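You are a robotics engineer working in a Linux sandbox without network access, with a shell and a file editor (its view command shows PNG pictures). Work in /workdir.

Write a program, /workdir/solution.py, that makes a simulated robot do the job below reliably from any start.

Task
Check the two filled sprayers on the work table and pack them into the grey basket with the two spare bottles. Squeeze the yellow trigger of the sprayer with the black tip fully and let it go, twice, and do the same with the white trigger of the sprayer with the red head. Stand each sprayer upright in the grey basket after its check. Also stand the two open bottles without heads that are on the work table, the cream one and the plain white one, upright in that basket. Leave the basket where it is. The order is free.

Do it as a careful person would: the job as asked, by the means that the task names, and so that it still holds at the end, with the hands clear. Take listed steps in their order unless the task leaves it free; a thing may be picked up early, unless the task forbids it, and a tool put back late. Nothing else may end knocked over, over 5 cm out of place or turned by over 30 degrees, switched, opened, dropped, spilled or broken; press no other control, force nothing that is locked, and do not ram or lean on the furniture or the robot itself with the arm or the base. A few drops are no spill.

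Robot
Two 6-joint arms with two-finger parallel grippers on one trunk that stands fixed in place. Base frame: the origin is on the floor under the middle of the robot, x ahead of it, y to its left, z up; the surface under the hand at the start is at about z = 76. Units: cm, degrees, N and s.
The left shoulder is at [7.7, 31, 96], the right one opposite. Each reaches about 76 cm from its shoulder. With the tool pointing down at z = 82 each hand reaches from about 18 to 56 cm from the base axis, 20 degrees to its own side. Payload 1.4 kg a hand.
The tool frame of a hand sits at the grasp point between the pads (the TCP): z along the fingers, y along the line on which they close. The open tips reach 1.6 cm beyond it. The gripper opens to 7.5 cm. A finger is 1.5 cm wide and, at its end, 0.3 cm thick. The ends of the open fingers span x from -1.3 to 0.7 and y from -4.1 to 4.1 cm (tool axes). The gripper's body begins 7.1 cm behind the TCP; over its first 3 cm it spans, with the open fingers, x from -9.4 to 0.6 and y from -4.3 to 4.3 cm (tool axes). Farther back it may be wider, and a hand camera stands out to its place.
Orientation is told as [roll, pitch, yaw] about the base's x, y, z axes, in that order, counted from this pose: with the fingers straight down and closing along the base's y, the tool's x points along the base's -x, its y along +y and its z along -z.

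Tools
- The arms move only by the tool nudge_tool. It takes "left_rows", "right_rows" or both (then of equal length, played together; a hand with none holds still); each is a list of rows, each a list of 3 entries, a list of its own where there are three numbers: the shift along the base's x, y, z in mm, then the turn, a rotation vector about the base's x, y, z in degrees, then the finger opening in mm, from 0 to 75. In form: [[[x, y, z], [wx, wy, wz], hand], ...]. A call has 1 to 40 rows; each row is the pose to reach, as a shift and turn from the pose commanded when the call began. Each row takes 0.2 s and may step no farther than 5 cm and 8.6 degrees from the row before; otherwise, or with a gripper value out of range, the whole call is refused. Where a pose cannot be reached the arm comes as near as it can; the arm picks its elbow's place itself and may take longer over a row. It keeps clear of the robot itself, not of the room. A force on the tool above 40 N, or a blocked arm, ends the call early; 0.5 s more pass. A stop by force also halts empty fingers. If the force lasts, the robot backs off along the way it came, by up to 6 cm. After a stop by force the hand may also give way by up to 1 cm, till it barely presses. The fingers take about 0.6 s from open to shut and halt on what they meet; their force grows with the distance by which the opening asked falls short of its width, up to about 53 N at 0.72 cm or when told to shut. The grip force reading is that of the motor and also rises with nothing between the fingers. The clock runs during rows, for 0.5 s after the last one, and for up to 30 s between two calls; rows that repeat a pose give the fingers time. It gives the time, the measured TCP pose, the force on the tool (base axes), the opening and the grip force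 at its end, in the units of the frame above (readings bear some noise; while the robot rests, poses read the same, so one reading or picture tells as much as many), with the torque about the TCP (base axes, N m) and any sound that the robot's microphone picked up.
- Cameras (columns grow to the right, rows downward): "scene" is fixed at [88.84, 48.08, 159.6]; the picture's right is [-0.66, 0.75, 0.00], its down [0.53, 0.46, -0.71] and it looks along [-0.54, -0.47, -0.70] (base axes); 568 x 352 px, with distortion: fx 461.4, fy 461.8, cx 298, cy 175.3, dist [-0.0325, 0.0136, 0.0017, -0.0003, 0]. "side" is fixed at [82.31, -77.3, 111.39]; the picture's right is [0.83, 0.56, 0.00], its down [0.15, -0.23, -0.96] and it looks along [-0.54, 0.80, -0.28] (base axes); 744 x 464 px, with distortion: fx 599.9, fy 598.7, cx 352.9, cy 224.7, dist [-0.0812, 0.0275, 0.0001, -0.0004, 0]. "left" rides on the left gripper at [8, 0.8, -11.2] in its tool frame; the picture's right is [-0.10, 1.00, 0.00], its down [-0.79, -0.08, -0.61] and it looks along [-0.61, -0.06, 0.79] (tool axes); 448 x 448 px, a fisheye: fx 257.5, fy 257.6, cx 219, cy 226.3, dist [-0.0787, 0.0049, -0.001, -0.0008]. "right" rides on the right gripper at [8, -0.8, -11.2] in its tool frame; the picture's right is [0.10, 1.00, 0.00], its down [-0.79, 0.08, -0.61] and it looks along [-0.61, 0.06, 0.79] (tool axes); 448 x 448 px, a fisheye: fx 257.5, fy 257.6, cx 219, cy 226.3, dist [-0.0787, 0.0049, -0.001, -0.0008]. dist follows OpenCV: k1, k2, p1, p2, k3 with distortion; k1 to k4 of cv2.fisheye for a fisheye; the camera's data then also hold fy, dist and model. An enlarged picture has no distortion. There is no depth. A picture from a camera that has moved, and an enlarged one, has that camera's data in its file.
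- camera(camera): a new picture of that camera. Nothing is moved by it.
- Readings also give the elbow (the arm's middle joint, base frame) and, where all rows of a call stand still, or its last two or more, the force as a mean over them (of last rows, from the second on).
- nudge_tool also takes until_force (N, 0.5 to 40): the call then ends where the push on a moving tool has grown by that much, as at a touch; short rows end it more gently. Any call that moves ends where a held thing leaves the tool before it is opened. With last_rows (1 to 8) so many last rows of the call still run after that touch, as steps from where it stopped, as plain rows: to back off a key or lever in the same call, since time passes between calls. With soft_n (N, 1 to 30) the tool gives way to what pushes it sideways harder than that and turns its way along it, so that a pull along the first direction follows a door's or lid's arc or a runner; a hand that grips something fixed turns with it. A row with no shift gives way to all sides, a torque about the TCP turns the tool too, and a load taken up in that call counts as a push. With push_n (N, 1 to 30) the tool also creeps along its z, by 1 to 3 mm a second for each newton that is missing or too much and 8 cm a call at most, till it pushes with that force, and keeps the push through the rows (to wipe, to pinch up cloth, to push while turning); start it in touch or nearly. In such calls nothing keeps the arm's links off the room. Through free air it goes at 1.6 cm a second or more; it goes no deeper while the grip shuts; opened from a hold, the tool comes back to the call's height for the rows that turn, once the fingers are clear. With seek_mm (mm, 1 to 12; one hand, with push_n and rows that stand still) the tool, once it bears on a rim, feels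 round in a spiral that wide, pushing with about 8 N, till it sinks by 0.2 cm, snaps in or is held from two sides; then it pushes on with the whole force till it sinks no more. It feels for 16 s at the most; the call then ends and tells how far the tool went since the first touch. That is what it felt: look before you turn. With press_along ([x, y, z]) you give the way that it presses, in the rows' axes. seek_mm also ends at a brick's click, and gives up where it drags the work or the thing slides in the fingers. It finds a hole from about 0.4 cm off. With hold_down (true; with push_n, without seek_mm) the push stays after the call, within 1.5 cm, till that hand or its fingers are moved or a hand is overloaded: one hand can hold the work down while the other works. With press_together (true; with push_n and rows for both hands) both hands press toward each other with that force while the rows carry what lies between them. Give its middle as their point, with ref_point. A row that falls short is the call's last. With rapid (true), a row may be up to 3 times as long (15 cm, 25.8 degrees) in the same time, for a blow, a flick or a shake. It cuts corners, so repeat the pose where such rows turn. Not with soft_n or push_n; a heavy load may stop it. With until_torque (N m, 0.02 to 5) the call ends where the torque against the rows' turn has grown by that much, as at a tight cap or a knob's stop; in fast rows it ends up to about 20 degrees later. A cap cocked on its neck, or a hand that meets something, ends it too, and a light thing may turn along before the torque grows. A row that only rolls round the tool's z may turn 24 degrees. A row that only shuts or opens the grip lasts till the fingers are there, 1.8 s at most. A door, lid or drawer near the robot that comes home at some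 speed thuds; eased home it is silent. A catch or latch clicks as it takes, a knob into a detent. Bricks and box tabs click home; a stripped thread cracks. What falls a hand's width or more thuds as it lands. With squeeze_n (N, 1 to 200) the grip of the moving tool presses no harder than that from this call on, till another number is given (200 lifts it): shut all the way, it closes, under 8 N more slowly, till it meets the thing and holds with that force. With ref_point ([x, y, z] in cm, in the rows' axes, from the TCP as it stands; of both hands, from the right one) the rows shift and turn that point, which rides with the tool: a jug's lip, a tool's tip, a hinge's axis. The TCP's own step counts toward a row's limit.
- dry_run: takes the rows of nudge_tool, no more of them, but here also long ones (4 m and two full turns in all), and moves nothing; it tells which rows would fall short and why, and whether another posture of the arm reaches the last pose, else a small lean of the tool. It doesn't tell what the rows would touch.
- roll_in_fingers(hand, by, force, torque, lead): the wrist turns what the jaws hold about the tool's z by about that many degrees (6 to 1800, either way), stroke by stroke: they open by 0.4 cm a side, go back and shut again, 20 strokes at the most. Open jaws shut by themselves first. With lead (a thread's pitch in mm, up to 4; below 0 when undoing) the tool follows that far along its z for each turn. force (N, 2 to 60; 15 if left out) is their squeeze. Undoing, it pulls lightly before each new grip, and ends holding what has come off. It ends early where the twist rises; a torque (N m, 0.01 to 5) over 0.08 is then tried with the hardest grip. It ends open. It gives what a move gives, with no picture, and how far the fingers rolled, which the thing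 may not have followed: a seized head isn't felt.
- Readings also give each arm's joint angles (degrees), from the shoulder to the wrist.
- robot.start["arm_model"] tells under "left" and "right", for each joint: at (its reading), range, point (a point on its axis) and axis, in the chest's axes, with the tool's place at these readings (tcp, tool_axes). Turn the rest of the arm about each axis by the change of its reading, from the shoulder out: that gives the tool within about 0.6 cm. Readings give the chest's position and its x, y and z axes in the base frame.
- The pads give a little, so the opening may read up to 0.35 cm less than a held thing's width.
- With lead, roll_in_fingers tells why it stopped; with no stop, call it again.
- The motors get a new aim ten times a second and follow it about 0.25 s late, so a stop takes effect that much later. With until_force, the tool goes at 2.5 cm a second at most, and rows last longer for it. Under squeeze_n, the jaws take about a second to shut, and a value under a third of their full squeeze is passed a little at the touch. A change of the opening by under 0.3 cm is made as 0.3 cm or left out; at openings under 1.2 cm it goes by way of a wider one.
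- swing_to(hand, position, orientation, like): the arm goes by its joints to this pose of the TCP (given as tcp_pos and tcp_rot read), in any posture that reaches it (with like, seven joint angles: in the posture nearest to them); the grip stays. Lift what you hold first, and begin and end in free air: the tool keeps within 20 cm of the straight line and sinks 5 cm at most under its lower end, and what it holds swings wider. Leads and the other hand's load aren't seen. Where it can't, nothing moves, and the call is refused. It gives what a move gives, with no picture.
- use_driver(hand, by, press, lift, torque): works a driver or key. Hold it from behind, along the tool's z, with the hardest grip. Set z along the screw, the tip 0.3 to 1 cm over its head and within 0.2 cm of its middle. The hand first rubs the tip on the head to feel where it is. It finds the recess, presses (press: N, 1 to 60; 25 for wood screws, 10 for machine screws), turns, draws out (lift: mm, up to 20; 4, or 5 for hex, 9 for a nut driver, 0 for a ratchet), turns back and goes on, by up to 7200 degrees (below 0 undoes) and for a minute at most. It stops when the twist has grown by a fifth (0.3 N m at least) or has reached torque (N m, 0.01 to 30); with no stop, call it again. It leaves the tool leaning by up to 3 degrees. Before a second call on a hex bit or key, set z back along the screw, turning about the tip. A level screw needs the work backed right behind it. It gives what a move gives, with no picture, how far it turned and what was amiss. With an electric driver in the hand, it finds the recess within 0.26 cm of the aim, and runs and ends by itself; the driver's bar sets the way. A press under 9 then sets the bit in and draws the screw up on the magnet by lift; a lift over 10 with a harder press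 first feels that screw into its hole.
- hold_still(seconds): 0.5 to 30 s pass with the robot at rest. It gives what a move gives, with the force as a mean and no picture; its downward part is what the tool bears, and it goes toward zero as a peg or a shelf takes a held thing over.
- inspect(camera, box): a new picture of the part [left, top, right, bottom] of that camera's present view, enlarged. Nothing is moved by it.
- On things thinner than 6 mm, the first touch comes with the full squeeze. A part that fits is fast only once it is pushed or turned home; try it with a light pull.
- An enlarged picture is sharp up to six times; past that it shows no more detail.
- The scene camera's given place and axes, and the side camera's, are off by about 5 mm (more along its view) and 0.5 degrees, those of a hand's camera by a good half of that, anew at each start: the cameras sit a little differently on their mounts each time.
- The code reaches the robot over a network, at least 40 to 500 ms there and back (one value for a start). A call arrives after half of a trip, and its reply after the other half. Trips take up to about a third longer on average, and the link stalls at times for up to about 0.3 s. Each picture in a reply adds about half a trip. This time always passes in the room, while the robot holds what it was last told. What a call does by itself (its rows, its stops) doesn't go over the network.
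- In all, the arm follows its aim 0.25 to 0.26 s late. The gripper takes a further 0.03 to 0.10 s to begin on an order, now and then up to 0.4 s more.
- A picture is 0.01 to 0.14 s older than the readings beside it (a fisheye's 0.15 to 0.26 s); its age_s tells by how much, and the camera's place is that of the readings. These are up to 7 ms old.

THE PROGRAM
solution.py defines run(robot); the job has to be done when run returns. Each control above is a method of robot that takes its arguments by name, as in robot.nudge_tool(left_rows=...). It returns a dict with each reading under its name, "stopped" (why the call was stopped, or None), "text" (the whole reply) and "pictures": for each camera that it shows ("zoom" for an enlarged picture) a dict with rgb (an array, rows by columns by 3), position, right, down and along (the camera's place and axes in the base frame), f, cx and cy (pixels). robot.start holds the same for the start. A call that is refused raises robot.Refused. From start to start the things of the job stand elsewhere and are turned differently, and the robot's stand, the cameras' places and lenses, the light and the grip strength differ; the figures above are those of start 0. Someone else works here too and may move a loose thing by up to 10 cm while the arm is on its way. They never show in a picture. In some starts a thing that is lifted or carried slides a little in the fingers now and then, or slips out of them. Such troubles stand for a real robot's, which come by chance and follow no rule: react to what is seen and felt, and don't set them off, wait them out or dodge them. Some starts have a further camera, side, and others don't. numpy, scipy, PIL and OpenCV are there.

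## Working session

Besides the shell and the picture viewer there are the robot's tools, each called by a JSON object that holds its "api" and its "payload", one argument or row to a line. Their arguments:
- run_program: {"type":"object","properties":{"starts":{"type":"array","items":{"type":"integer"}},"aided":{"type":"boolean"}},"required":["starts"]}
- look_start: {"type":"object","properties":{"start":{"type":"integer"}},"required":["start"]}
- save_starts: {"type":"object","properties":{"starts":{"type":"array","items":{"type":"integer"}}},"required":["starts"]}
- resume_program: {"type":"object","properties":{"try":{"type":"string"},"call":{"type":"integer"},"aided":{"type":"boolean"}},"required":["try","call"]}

Start 0 reads:
time: 0.0
left_tcp_pos: [27.19, 45.45, 100.99]
left_tcp_rot: [0.7, 0.3, 0.0]
left_contact_force: [-0.4, -0.1, -1.3]
left_torque: [-0.01, 0.0, 0.04]
left_grip_width: 7.49
left_finger_force: 0.1
left_joint angles: [-30.7, 6.0, 0.0, 91.5, 82.4, 90.8, -30.7]
left_elbow: [10.09, 32.4, 122.3]
right_tcp_pos: [33.48, -20.76, 96.45]
right_tcp_rot: [0.5, -0.1, 0.0]
right_contact_force: [0.8, 1.0, 0.9]
right_torque: [0.03, 0.01, -0.02]
right_grip_width: 7.49
right_finger_force: 0.1
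right_joint angles: [15.9, 13.0, 0.0, 93.6, 73.2, 89.5, 15.9]
right_elbow: [13.62, -27.81, 121.7]
chest position: [-0.02, 0.01, 95.99]
chest axes: [[1.0, -0.0002, 0.0], [0.0002, 1.0, 0.0], [0.0, 0.0, 1.0]]
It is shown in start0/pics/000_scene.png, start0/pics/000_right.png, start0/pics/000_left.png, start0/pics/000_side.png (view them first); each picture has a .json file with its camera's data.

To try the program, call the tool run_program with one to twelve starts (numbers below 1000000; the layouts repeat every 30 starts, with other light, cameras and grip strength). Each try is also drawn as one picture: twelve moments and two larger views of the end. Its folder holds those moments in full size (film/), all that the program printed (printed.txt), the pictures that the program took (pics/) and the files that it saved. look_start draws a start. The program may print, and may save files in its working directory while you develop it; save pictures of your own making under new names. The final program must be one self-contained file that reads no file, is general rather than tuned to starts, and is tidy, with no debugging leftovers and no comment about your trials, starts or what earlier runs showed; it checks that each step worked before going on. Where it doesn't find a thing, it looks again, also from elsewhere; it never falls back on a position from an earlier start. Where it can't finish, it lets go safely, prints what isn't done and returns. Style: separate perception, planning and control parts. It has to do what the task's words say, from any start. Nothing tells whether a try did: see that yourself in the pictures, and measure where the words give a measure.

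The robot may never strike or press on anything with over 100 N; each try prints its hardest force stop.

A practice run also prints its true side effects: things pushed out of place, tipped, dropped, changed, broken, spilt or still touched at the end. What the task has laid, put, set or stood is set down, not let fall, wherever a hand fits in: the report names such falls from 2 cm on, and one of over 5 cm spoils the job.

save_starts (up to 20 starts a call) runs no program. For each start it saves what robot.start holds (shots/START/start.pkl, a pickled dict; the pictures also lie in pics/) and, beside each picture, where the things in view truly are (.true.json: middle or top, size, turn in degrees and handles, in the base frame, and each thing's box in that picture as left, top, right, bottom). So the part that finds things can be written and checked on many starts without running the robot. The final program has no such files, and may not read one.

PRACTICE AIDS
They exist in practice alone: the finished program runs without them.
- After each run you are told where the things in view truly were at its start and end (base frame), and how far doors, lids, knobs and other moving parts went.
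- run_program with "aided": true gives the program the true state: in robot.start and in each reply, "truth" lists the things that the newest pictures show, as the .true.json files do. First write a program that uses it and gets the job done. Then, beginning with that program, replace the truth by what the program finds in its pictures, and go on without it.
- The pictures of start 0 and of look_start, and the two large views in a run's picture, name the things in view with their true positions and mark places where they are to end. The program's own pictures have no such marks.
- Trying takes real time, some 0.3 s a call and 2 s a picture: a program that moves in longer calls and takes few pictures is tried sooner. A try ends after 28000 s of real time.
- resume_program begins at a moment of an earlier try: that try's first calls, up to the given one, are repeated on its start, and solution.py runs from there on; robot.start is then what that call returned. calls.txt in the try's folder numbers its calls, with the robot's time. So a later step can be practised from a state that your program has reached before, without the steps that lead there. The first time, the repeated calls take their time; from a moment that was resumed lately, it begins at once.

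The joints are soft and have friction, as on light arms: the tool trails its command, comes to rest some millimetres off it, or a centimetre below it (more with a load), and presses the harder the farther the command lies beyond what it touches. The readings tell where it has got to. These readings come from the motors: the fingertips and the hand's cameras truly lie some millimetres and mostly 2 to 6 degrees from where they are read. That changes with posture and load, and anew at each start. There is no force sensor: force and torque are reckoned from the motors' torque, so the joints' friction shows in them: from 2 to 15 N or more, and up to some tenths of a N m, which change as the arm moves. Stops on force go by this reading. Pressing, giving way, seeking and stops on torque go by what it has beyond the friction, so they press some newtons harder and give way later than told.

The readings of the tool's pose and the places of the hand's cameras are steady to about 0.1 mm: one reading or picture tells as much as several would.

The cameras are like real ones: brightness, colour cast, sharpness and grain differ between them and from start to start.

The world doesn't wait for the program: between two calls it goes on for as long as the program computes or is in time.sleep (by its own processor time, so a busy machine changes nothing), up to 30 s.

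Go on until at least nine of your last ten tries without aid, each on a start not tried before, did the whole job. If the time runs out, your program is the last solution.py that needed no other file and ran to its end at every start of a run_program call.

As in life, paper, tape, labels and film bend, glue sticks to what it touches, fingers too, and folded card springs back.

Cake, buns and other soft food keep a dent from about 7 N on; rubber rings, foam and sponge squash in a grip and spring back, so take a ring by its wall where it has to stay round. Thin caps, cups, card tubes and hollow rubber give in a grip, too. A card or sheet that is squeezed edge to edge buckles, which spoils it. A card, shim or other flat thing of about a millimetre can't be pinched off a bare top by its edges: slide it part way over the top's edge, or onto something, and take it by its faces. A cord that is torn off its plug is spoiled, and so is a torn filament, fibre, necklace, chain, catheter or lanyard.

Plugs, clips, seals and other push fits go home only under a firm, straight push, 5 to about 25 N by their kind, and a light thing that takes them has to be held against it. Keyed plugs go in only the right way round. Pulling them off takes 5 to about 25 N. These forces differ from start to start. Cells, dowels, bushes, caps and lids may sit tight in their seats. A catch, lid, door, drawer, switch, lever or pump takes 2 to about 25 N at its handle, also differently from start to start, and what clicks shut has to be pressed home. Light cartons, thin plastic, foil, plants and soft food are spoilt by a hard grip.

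```bash
cd /workdir; ls -laR . | head -50; cat start0/pics/*.json; nproc; free -g; python3 -V; pip list 2>/dev/null
```

```text
.:
total 16
drwxr-xr-x  4 agent agent 4096 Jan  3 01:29 .
drwxr-xr-x 22 root  root  4096 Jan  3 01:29 ..
drwxr-xr-x  2 agent agent 4096 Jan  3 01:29 pics
drwxr-xr-x  3 agent agent 4096 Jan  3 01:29 start0

./pics:
total 8
drwxr-xr-x 2 agent agent 4096 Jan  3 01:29 .
drwxr-xr-x 4 agent agent 4096 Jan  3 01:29 ..

./start0:
total 12
drwxr-xr-x 3 agent agent 4096 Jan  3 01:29 .
drwxr-xr-x 4 agent agent 4096 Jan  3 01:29 ..
drwxr-xr-x 2 agent agent 4096 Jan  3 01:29 pics

./start0/pics:
total 1204
drwxr-xr-x 2 agent agent   4096 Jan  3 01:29 .
drwxr-xr-x 3 agent agent   4096 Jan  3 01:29 ..
-rw-r--r-- 1 agent agent    273 Jan  1  1970 000_left.json
-rw-r--r-- 1 agent agent 237038 Jan  1  1970 000_left.png
-rw-r--r-- 1 agent agent    274 Jan  1  1970 000_right.json
-rw-r--r-- 1 agent agent 245204 Jan  1  1970 000_right.png
-rw-r--r-- 1 agent agent    272 Jan  1  1970 000_scene.json
-rw-r--r-- 1 agent agent 295053 Jan  1  1970 000_scene.png
-rw-r--r-- 1 agent agent    273 Jan  1  1970 000_side.json
-rw-r--r-- 1 agent agent 424167 Jan  1  1970 000_side.png
{"position": [19.3, 46.12, 112.27], "right": [0.0978, 0.9951, 0.0122], "down": [0.7897, -0.0851, 0.6075], "along": [0.6056, -0.0498, -0.7942], "f": 257.5, "cx": 219.0, "cy": 226.3, "fy": 257.6, "dist": [-0.0787, 0.0049, -0.001, -0.0008], "model": "fisheye", "age_s": 0.241}{"position": [25.42, -21.56, 107.55], "right": [-0.0967, 0.9953, 0.0093], "down": [0.7855, 0.0706, 0.6148], "along": [0.6113, 0.0667, -0.7886], "f": 257.5, "cx": 219.0, "cy": 226.3, "fy": 257.6, "dist": [-0.0787, 0.0049, -0.001, -0.0008], "model": "fisheye", "age_s": 0.182}{"position": [88.84, 48.08, 159.6], "right": [-0.6579, 0.7531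, 0.0], "down": [0.529, 0.4622, -0.7117], "along": [-0.536, -0.4683, -0.7025], "f": 461.4, "cx": 298.0, "cy": 175.3, "fy": 461.8, "dist": [-0.0325, 0.0136, 0.0017, -0.0003, 0], "model": "radial", "age_s": 0.047}{"position": [82.31, -77.3, 111.39], "right": [0.8291, 0.5592, 0.0], "down": [0.1546, -0.2292, -0.961], "along": [-0.5374, 0.7968, -0.2764], "f": 599.9, "cx": 352.9, "cy": 224.7, "fy": 598.7, "dist": [-0.0812, 0.0275, 0.0001, -0.0004, 0], "model": "radial", "age_s": 0.024}2
               total        used        free      shared  buff/cache   available
Mem:               3           0           3           0           0           3
Swap:              0           0           0
Python 3.13.15
```

View /workdir/start0/pics/000_scene.png

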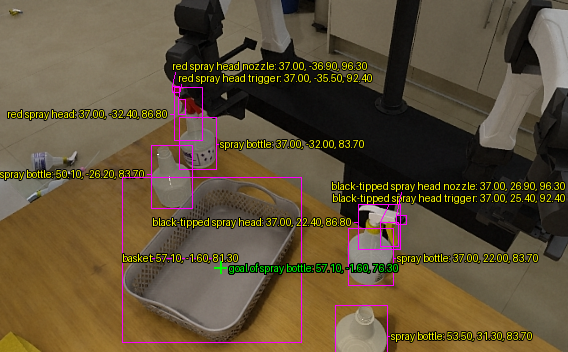

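View /workdir/start0/pics/000_side.png

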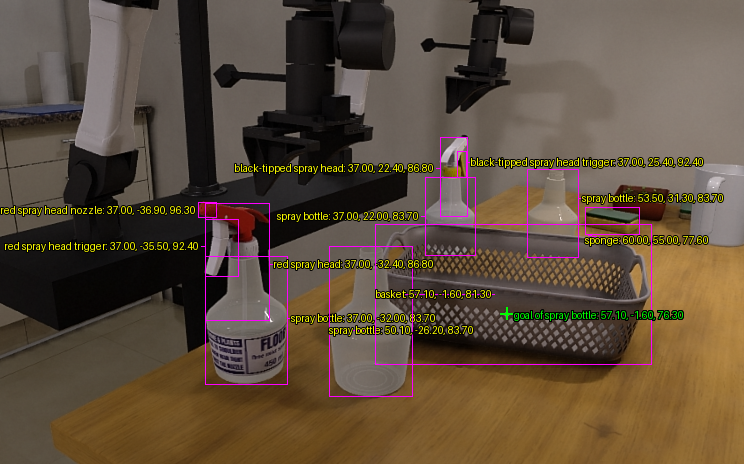

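View /workdir/start0/pics/000_left.png

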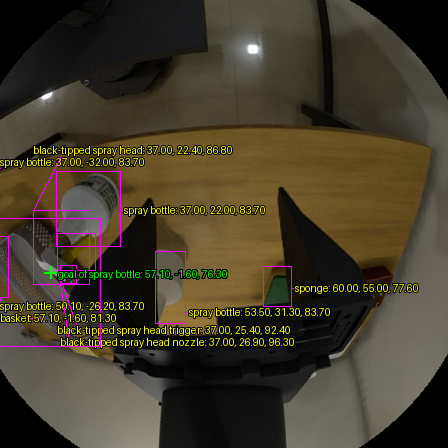

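View /workdir/start0/pics/000_right.png

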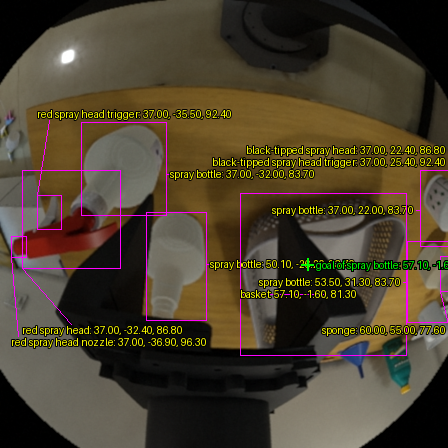

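{"api": "save_starts", "payload": {
  "starts": [0,1,2,3,4,5,6,7,8,9,10,11,12,13,14,15,16,17,18,19]
}}

```text
shots/0: start.pkl, pics/000_scene.true.json, pics/000_right.true.json, pics/000_left.true.json, pics/000_side.true.json
shots/1: start.pkl, pics/000_scene.true.json, pics/000_right.true.json, pics/000_left.true.json, pics/000_side.true.json
shots/2: start.pkl, pics/000_scene.true.json, pics/000_right.true.json, pics/000_left.true.json, pics/000_side.true.json
shots/3: start.pkl, pics/000_scene.true.json, pics/000_right.true.json, pics/000_left.true.json, pics/000_side.true.json
shots/4: start.pkl, pics/000_scene.true.json, pics/000_right.true.json, pics/000_left.true.json, pics/000_side.true.json
shots/5: start.pkl, pics/000_scene.true.json, pics/000_right.true.json, pics/000_left.true.json, pics/000_side.true.json
shots/6: start.pkl, pics/000_scene.true.json, pics/000_right.true.json, pics/000_left.true.json, pics/000_side.true.json
shots/7: start.pkl, pics/000_scene.true.json, pics/000_right.true.json, pics/000_left.true.json, pics/000_side.true.json
shots/8: start.pkl, pics/000_scene.true.json, pics/000_right.true.json, pics/000_left.true.json, pics/000_side.true.json
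shots/9: start.pkl, pics/000_scene.true.json, pics/000_right.true.json, pics/000_left.true.json, pics/000_side.true.json
shots/10: start.pkl, pics/000_scene.true.json, pics/000_right.true.json, pics/000_left.true.json, pics/000_side.true.json
shots/11: start.pkl, pics/000_scene.true.json, pics/000_right.true.json, pics/000_left.true.json, pics/000_side.true.json
shots/12: start.pkl, pics/000_scene.true.json, pics/000_right.true.json, pics/000_left.true.json, pics/000_side.true.json
shots/13: start.pkl, pics/000_scene.true.json, pics/000_right.true.json, pics/000_left.true.json, pics/000_side.true.json
shots/14: start.pkl, pics/000_scene.true.json, pics/000_right.true.json, pics/000_left.true.json, pics/000_side.true.json
shots/15: start.pkl, pics/000_scene.true.json, pics/000_right.true.json, pics/000_left.true.json, pics/000_side.true.json
shots/16: start.pkl, pics/000_scene.true.json, pics/000_right.true.json, pics/000_left.true.json, pics/000_side.true.json
shots/17: start.pkl, pics/000_scene.true.json, pics/000_right.true.json, pics/000_left.true.json, pics/000_side.true.json
shots/18: start.pkl, pics/000_scene.true.json, pics/000_right.true.json, pics/000_left.true.json, pics/000_side.true.json
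shots/19: start.pkl, pics/000_scene.true.json, pics/000_right.true.json, pics/000_left.true.json, pics/000_side.true.json
```

{"api": "save_starts", "payload": {
  "starts": [20,21,22,23,24,25,26,27,28,29,30,31,32,33,34,35,36,37,38,39]
}}

```text
shots/20: start.pkl, pics/000_scene.true.json, pics/000_right.true.json, pics/000_left.true.json, pics/000_side.true.json
shots/21: start.pkl, pics/000_scene.true.json, pics/000_right.true.json, pics/000_left.true.json, pics/000_side.true.json
shots/22: start.pkl, pics/000_scene.true.json, pics/000_right.true.json, pics/000_left.true.json, pics/000_side.true.json
shots/23: start.pkl, pics/000_scene.true.json, pics/000_right.true.json, pics/000_left.true.json, pics/000_side.true.json
shots/24: start.pkl, pics/000_scene.true.json, pics/000_right.true.json, pics/000_left.true.json, pics/000_side.true.json
shots/25: start.pkl, pics/000_scene.true.json, pics/000_right.true.json, pics/000_left.true.json, pics/000_side.true.json
shots/26: start.pkl, pics/000_scene.true.json, pics/000_right.true.json, pics/000_left.true.json, pics/000_side.true.json
shots/27: start.pkl, pics/000_scene.true.json, pics/000_right.true.json, pics/000_left.true.json, pics/000_side.true.json
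shots/28: start.pkl, pics/000_scene.true.json, pics/000_right.true.json, pics/000_left.true.json, pics/000_side.true.json
shots/29: start.pkl, pics/000_scene.true.json, pics/000_right.true.json, pics/000_left.true.json, pics/000_side.true.json
shots/30: start.pkl, pics/000_scene.true.json, pics/000_right.true.json, pics/000_left.true.json, pics/000_side.true.json
shots/31: start.pkl, pics/000_scene.true.json, pics/000_right.true.json, pics/000_left.true.json, pics/000_side.true.json
shots/32: start.pkl, pics/000_scene.true.json, pics/000_right.true.json, pics/000_left.true.json, pics/000_side.true.json
shots/33: start.pkl, pics/000_scene.true.json, pics/000_right.true.json, pics/000_left.true.json, pics/000_side.true.json
shots/34: start.pkl, pics/000_scene.true.json, pics/000_right.true.json, pics/000_left.true.json, pics/000_side.true.json
shots/35: start.pkl, pics/000_scene.true.json, pics/000_right.true.json, pics/000_left.true.json, pics/000_side.true.json
shots/36: start.pkl, pics/000_scene.true.json, pics/000_right.true.json, pics/000_left.true.json, pics/000_side.true.json
shots/37: start.pkl, pics/000_scene.true.json, pics/000_right.true.json, pics/000_left.true.json, pics/000_side.true.json
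shots/38: start.pkl, pics/000_scene.true.json, pics/000_right.true.json, pics/000_left.true.json, pics/000_side.true.json
shots/39: start.pkl, pics/000_scene.true.json, pics/000_right.true.json, pics/000_left.true.json, pics/000_side.true.json
```

```bash
cd /workdir; ls -R shots/0; cat shots/0/pics/000_scene.true.json; echo; cat shots/0/pics/000_side.true.json; python3 -c "
import pickle, numpy as np
s=pickle.load(open('shots/0/start.pkl','rb'))
def show(d,ind=0):
    for k,v in d.items():
        if isinstance(v,dict): print(' '*ind+k+':'); show(v,ind+2)
        elif isinstance(v,np.ndarray) and v.size>20: print(' '*ind+k, v.shape, v.dtype)
        else: print(' '*ind+k, repr(v))
show(s)
"
```

```text
shots/0:
pics
start.pkl

shots/0/pics:
000_left.json
000_left.png
000_left.true.json
000_right.json
000_right.png
000_right.true.json
000_scene.json
000_scene.png
000_scene.true.json
000_side.json
000_side.png
000_side.true.json
{"time_s": 0.0, "things": [{"name": "black-tipped spray head trigger", "centre": [37.0, 25.4, 92.4], "handles": [[37.0, 26.4, 91.1]], "moves": "turns", "axis": [-1.0, 0.0, 0.0], "pivot": [37.0, 25.2, 94.9], "now": -0.0, "shut_open": [0.0, 20.0], "box": [380, 222, 398, 246]}, {"name": "spray bottle", "centre": [37.0, 22.0, 83.7], "size": [9.1, 9.1, 15.5], "yaw": -90.0, "tilt": 0, "foot_top_z": [76.0, 91.5], "box": [348, 228, 393, 285]}, {"name": "grey basket", "top": [57.1, -1.6, 76.3], "size": [27.6, 19.2], "yaw": 16.0}, {"name": "red spray head trigger", "centre": [37.0, -35.5, 92.4], "handles": [[37.0, -36.4, 91.1]], "moves": "turns", "axis": [1.0, 0.0, 0.0], "pivot": [37.0, -35.2, 94.9], "now": -0.0, "shut_open": [0.0, 20.0], "box": [178, 99, 185, 114]}, {"name": "spray bottle", "centre": [37.0, -32.0, 83.7], "size": [9.1, 9.1, 15.5], "yaw":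 90.0, "tilt": 0, "foot_top_z": [76.0, 91.5], "box": [179, 117, 216, 169]}, {"name": "spray bottle", "centre": [50.1, -26.2, 83.7], "size": [9.1, 9.1, 15.5], "yaw": -88.0, "tilt": 0, "foot_top_z": [76.0, 91.5], "box": [151, 145, 192, 208]}, {"name": "spray bottle", "centre": [53.5, 31.3, 83.7], "size": [9.1, 9.1, 15.5], "yaw": -11.0, "tilt": 0, "foot_top_z": [76.0, 91.5], "box": [335, 305, 387, 363]}, {"name": "red spray head", "centre": [37.0, -32.4, 86.8], "size": [8.2, 3.3, 19.9], "yaw": 90.0, "tilt": 0, "foot_top_z": [76.8, 96.7], "box": [174, 87, 202, 140]}, {"name": "red spray head nozzle", "centre": [37.0, -36.9, 96.3], "handles": [[37.0, -36.9, 96.3]], "moves": "turns", "axis": [0.0, -0.93, 0.37], "pivot": [37.0, -36.3, 96.1], "now": 90.0, "shut_open": [0.0, 90.0], "box": [172, 86, 179, 92]}, {"name": "black-tipped spray head nozzle", "centre": [37.0, 26.9, 96.3], "handles": [[37.0, 26.9, 96.3]], "moves": "turns", "axis": [0.0, 0.93, 0.37], "pivot": [37.0, 26.3, 96.1], "now": 90.0, "shut_open": [0.0, 90.0], "box": [396, 215, 406, 224]}, {"name": "black-tipped spray head", "centre": [37.0, 22.4, 86.8], "size": [8.2, 3.3, 19.9], "yaw": -90.0, "tilt": 0, "foot_top_z": [76.8, 96.7], "box": [358, 204, 400, 249]}, {"name": "basket", "centre": [57.1, -1.6, 81.3], "size": [33.3, 24.8, 10.7], "yaw": 16.0, "tilt": 0, "foot_top_z": [76.0, 86.7], "handles": [[41.2, -6.0, 86.0], [73.0, 2.8, 86.0]], "box": [122, 177, 301, 342]}, {"name": "sponge", "centre": [60.0, 55.0, 77.6], "corners": [[64.9, 57.2, 76.3], [56.1, 58.7, 76.3], [55.1, 52.8, 77.7], [63.9, 51.3, 78.9]], "top_z": 79.2}]}
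{"time_s": 0.0, "things": [{"name": "black-tipped spray head trigger", "centre": [37.0, 25.4, 92.4], "handles": [[37.0, 26.4, 91.1]], "moves": "turns", "axis": [-1.0, 0.0, 0.0], "pivot": [37.0, 25.2, 94.9], "now": -0.0, "shut_open": [0.0, 20.0], "box": [457, 151, 466, 177]}, {"name": "spray bottle", "centre": [37.0, 22.0, 83.7], "size": [9.1, 9.1, 15.5], "yaw": -90.0, "tilt": 0, "foot_top_z": [76.0, 91.5], "box": [425, 177, 475, 255]}, {"name": "grey basket", "top": [57.1, -1.6, 76.3], "size": [27.6, 19.2], "yaw": 16.0}, {"name": "red spray head trigger", "centre": [37.0, -35.5, 92.4], "handles": [[37.0, -36.4, 91.1]], "moves": "turns", "axis": [1.0, 0.0, 0.0], "pivot": [37.0, -35.2, 94.9], "now": -0.0, "shut_open": [0.0, 20.0], "box": [205, 219, 238, 276]}, {"name": "spray bottle", "centre": [37.0, -32.0, 83.7], "size": [9.1, 9.1, 15.5], "yaw": 90.0, "tilt": 0, "foot_top_z": [76.0, 91.5], "box": [205, 256, 287, 384]}, {"name": "spray bottle", "centre": [50.1, -26.2, 83.7], "size": [9.1, 9.1, 15.5], "yaw": -88.0, "tilt": 0, "foot_top_z": [76.0, 91.5], "box": [329, 246, 412, 396]}, {"name": "spray bottle", "centre": [53.5, 31.3, 83.7], "size": [9.1, 9.1, 15.5], "yaw": -11.0, "tilt": 0, "foot_top_z": [76.0, 91.5], "box": [527, 169, 578, 257]}, {"name": "red spray head", "centre": [37.0, -32.4, 86.8], "size": [8.2, 3.3, 19.9], "yaw": 90.0, "tilt": 0, "foot_top_z": [76.8, 96.7], "box": [205, 203, 269, 320]}, {"name": "red spray head nozzle", "centre": [37.0, -36.9, 96.3], "handles": [[37.0, -36.9, 96.3]], "moves": "turns", "axis": [0.0, -0.93, 0.37], "pivot": [37.0, -36.3, 96.1], "now": 90.0, "shut_open": [0.0, 90.0], "box": [198, 202, 216, 217]}, {"name": "black-tipped spray head nozzle", "centre": [37.0, 26.9, 96.3], "handles": [[37.0, 26.9, 96.3]], "moves": "turns", "axis":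 [0.0, 0.93, 0.37], "pivot": [37.0, 26.3, 96.1], "now": 90.0, "shut_open": [0.0, 90.0]}, {"name": "black-tipped spray head", "centre": [37.0, 22.4, 86.8], "size": [8.2, 3.3, 19.9], "yaw": -90.0, "tilt": 0, "foot_top_z": [76.8, 96.7], "box": [440, 137, 467, 216]}, {"name": "basket", "centre": [57.1, -1.6, 81.3], "size": [33.3, 24.8, 10.7], "yaw": 16.0, "tilt": 0, "foot_top_z": [76.0, 86.7], "handles": [[41.2, -6.0, 86.0], [73.0, 2.8, 86.0]], "box": [375, 224, 651, 364]}, {"name": "sponge", "centre": [60.0, 55.0, 77.6], "corners": [[64.9, 57.2, 76.3], [56.1, 58.7, 76.3], [55.1, 52.8, 77.7], [63.9, 51.3, 78.9]], "top_z": 79.2, "box": [585, 207, 639, 234]}]}stopped None
text 'time: 0.0\nleft_tcp_pos: [27.19, 45.45, 100.99]\nleft_tcp_rot: [0.7, 0.3, 0.0]\nleft_contact_force: [-0.4, -0.1, -1.3]\nleft_torque: [-0.01, 0.0, 0.04]\nleft_grip_width: 7.49\nleft_finger_force: 0.1\nleft_joint angles: [-30.7, 6.0, 0.0, 91.5, 82.4, 90.8, -30.7]\nleft_elbow: [10.09, 32.4, 122.3]\nright_tcp_pos: [33.48, -20.76, 96.45]\nright_tcp_rot: [0.5, -0.1, 0.0]\nright_contact_force: [0.8, 1.0, 0.9]\nright_torque: [0.03, 0.01, -0.02]\nright_grip_width: 7.49\nright_finger_force: 0.1\nright_joint angles: [15.9, 13.0, 0.0, 93.6, 73.2, 89.5, 15.9]\nright_elbow: [13.62, -27.81, 121.7]\nchest position: [-0.02, 0.01, 95.99]\nchest axes: [[1.0, -0.0002, 0.0], [0.0002, 1.0, 0.0], [0.0, 0.0, 1.0]]'
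time 0.0
left_tcp_pos [27.19, 45.45, 100.99]
left_tcp_rot [0.7, 0.3, 0.0]
left_contact_force [-0.4, -0.1, -1.3]
left_torque [-0.01, 0.0, 0.04]
left_grip_width 7.49
left_finger_force 0.1
left_joint angles [-30.7, 6.0, 0.0, 91.5, 82.4, 90.8, -30.7]
left_elbow [10.09, 32.4, 122.3]
right_tcp_pos [33.48, -20.76, 96.45]
right_tcp_rot [0.5, -0.1, 0.0]
right_contact_force [0.8, 1.0, 0.9]
right_torque [0.03, 0.01, -0.02]
right_grip_width 7.49
right_finger_force 0.1
right_joint angles [15.9, 13.0, 0.0, 93.6, 73.2, 89.5, 15.9]
right_elbow [13.62, -27.81, 121.7]
chest position [-0.02, 0.01, 95.99]
chest axes [[1.0, -0.0002, 0.0], [0.0002, 1.0, 0.0], [0.0, 0.0, 1.0]]
pictures:
  scene:
    position array([ 88.84,  48.08, 159.6 ])
    right array([-0.6579,  0.7531,  0.    ])
    down array([ 0.529 ,  0.4622, -0.7117])
    along array([-0.536 , -0.4683, -0.7025])
    f 461.4
    cx 298.0
    cy 175.3
    fy 461.8
    dist array([-0.0325,  0.0136,  0.0017, -0.0003,  0.    ])
    model 'radial'
    age_s 0.047
    rgb (352, 568, 3) uint8
  right:
    position array([ 25.42, -21.56, 107.55])
    right array([-0.0967,  0.9953,  0.0093])
    down array([0.7855, 0.0706, 0.6148])
    along array([ 0.6113,  0.0667, -0.7886])
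    f 257.5
    cx 219.0
    cy 226.3
    fy 257.6
    dist array([-0.0787,  0.0049, -0.001 , -0.0008])
    model 'fisheye'
    age_s 0.182
    rgb (448, 448, 3) uint8
  left:
    position array([ 19.3 ,  46.12, 112.27])
    right array([0.0978, 0.9951, 0.0122])
    down array([ 0.7897, -0.0851,  0.6075])
    along array([ 0.6056, -0.0498, -0.7942])
    f 257.5
    cx 219.0
    cy 226.3
    fy 257.6
    dist array([-0.0787,  0.0049, -0.001 , -0.0008])
    model 'fisheye'
    age_s 0.241
    rgb (448, 448, 3) uint8
  side:
    position array([ 82.31, -77.3 , 111.39])
    right array([0.8291, 0.5592, 0.    ])
    down array([ 0.1546, -0.2292, -0.961 ])
    along array([-0.5374,  0.7968, -0.2764])
    f 599.9
    cx 352.9
    cy 224.7
    fy 598.7
    dist array([-0.0812,  0.0275,  0.0001, -0.0004,  0.    ])
    model 'radial'
    age_s 0.024
    rgb (464, 744, 3) uint8
arm_model:
  left:
    at [-30.71, 6.03, 0.0, 91.5, 82.39, 90.8, -30.67]
    range [[-148.0, 173.0], [-88.0, 118.0], [0.0, 0.0], [2.0, 175.0], [-88.0, 88.0], [2.0, 178.0], [-118.0, 118.0]]
    point [[6.0, 30.0, -4.09], [7.72, 31.02, 0.0], [7.72, 31.02, 0.0], [10.1, 32.43, 26.25], [31.66, 45.24, 28.99], [35.07, 47.26, 21.6], [31.65, 45.29, 18.06]]
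    axis [[0.0, 0.0, -1.0], [-0.5107, 0.8598, 0.0], [0.0, 0.0, 0.0], [-0.5107, 0.8598, 0.0], [-0.5107, 0.8598, 0.0], [0.8598, 0.5107, 0.0014], [0.0059, -0.0127, 0.9999]]
    slides [False, False, False, False, False, False, False]
    tcp [27.17, 45.46, 4.99]
    tool_axes [[-1.0, -0.0008, 0.0058], [-0.0007, 0.9999, 0.0127], [-0.0059, 0.0127, -0.9999]]
  right:
    at [15.9, 12.96, 0.0, 93.63, 73.19, 89.49, 15.88]
    range [[-148.0, 173.0], [-88.0, 118.0], [0.0, 0.0], [2.0, 175.0], [-88.0, 88.0], [2.0, 178.0], [-118.0, 118.0]]
    point [[6.0, -30.0, -4.09], [7.92, -29.45, 0.0], [7.92, -29.45, 0.0], [13.62, -27.83, 25.73], [37.85, -20.93, 24.48], [41.67, -19.84, 17.1], [37.88, -20.89, 13.55]]
    axis [[0.0, 0.0, 1.0], [-0.2739, 0.9618, 0.0], [0.0, 0.0, 0.0], [-0.2739, 0.9618, 0.0], [-0.2739, 0.9618, 0.0], [-0.9618, -0.2739, -0.0039], [0.0013, 0.0095, -1.0]]
    slides [False, False, False, False, False, False, False]
    tcp [33.5, -20.77, 0.45]
    tool_axes [[-1.0, -0.0003, -0.0013], [-0.0003, 1.0, 0.0095], [0.0013, 0.0095, -1.0]]
```

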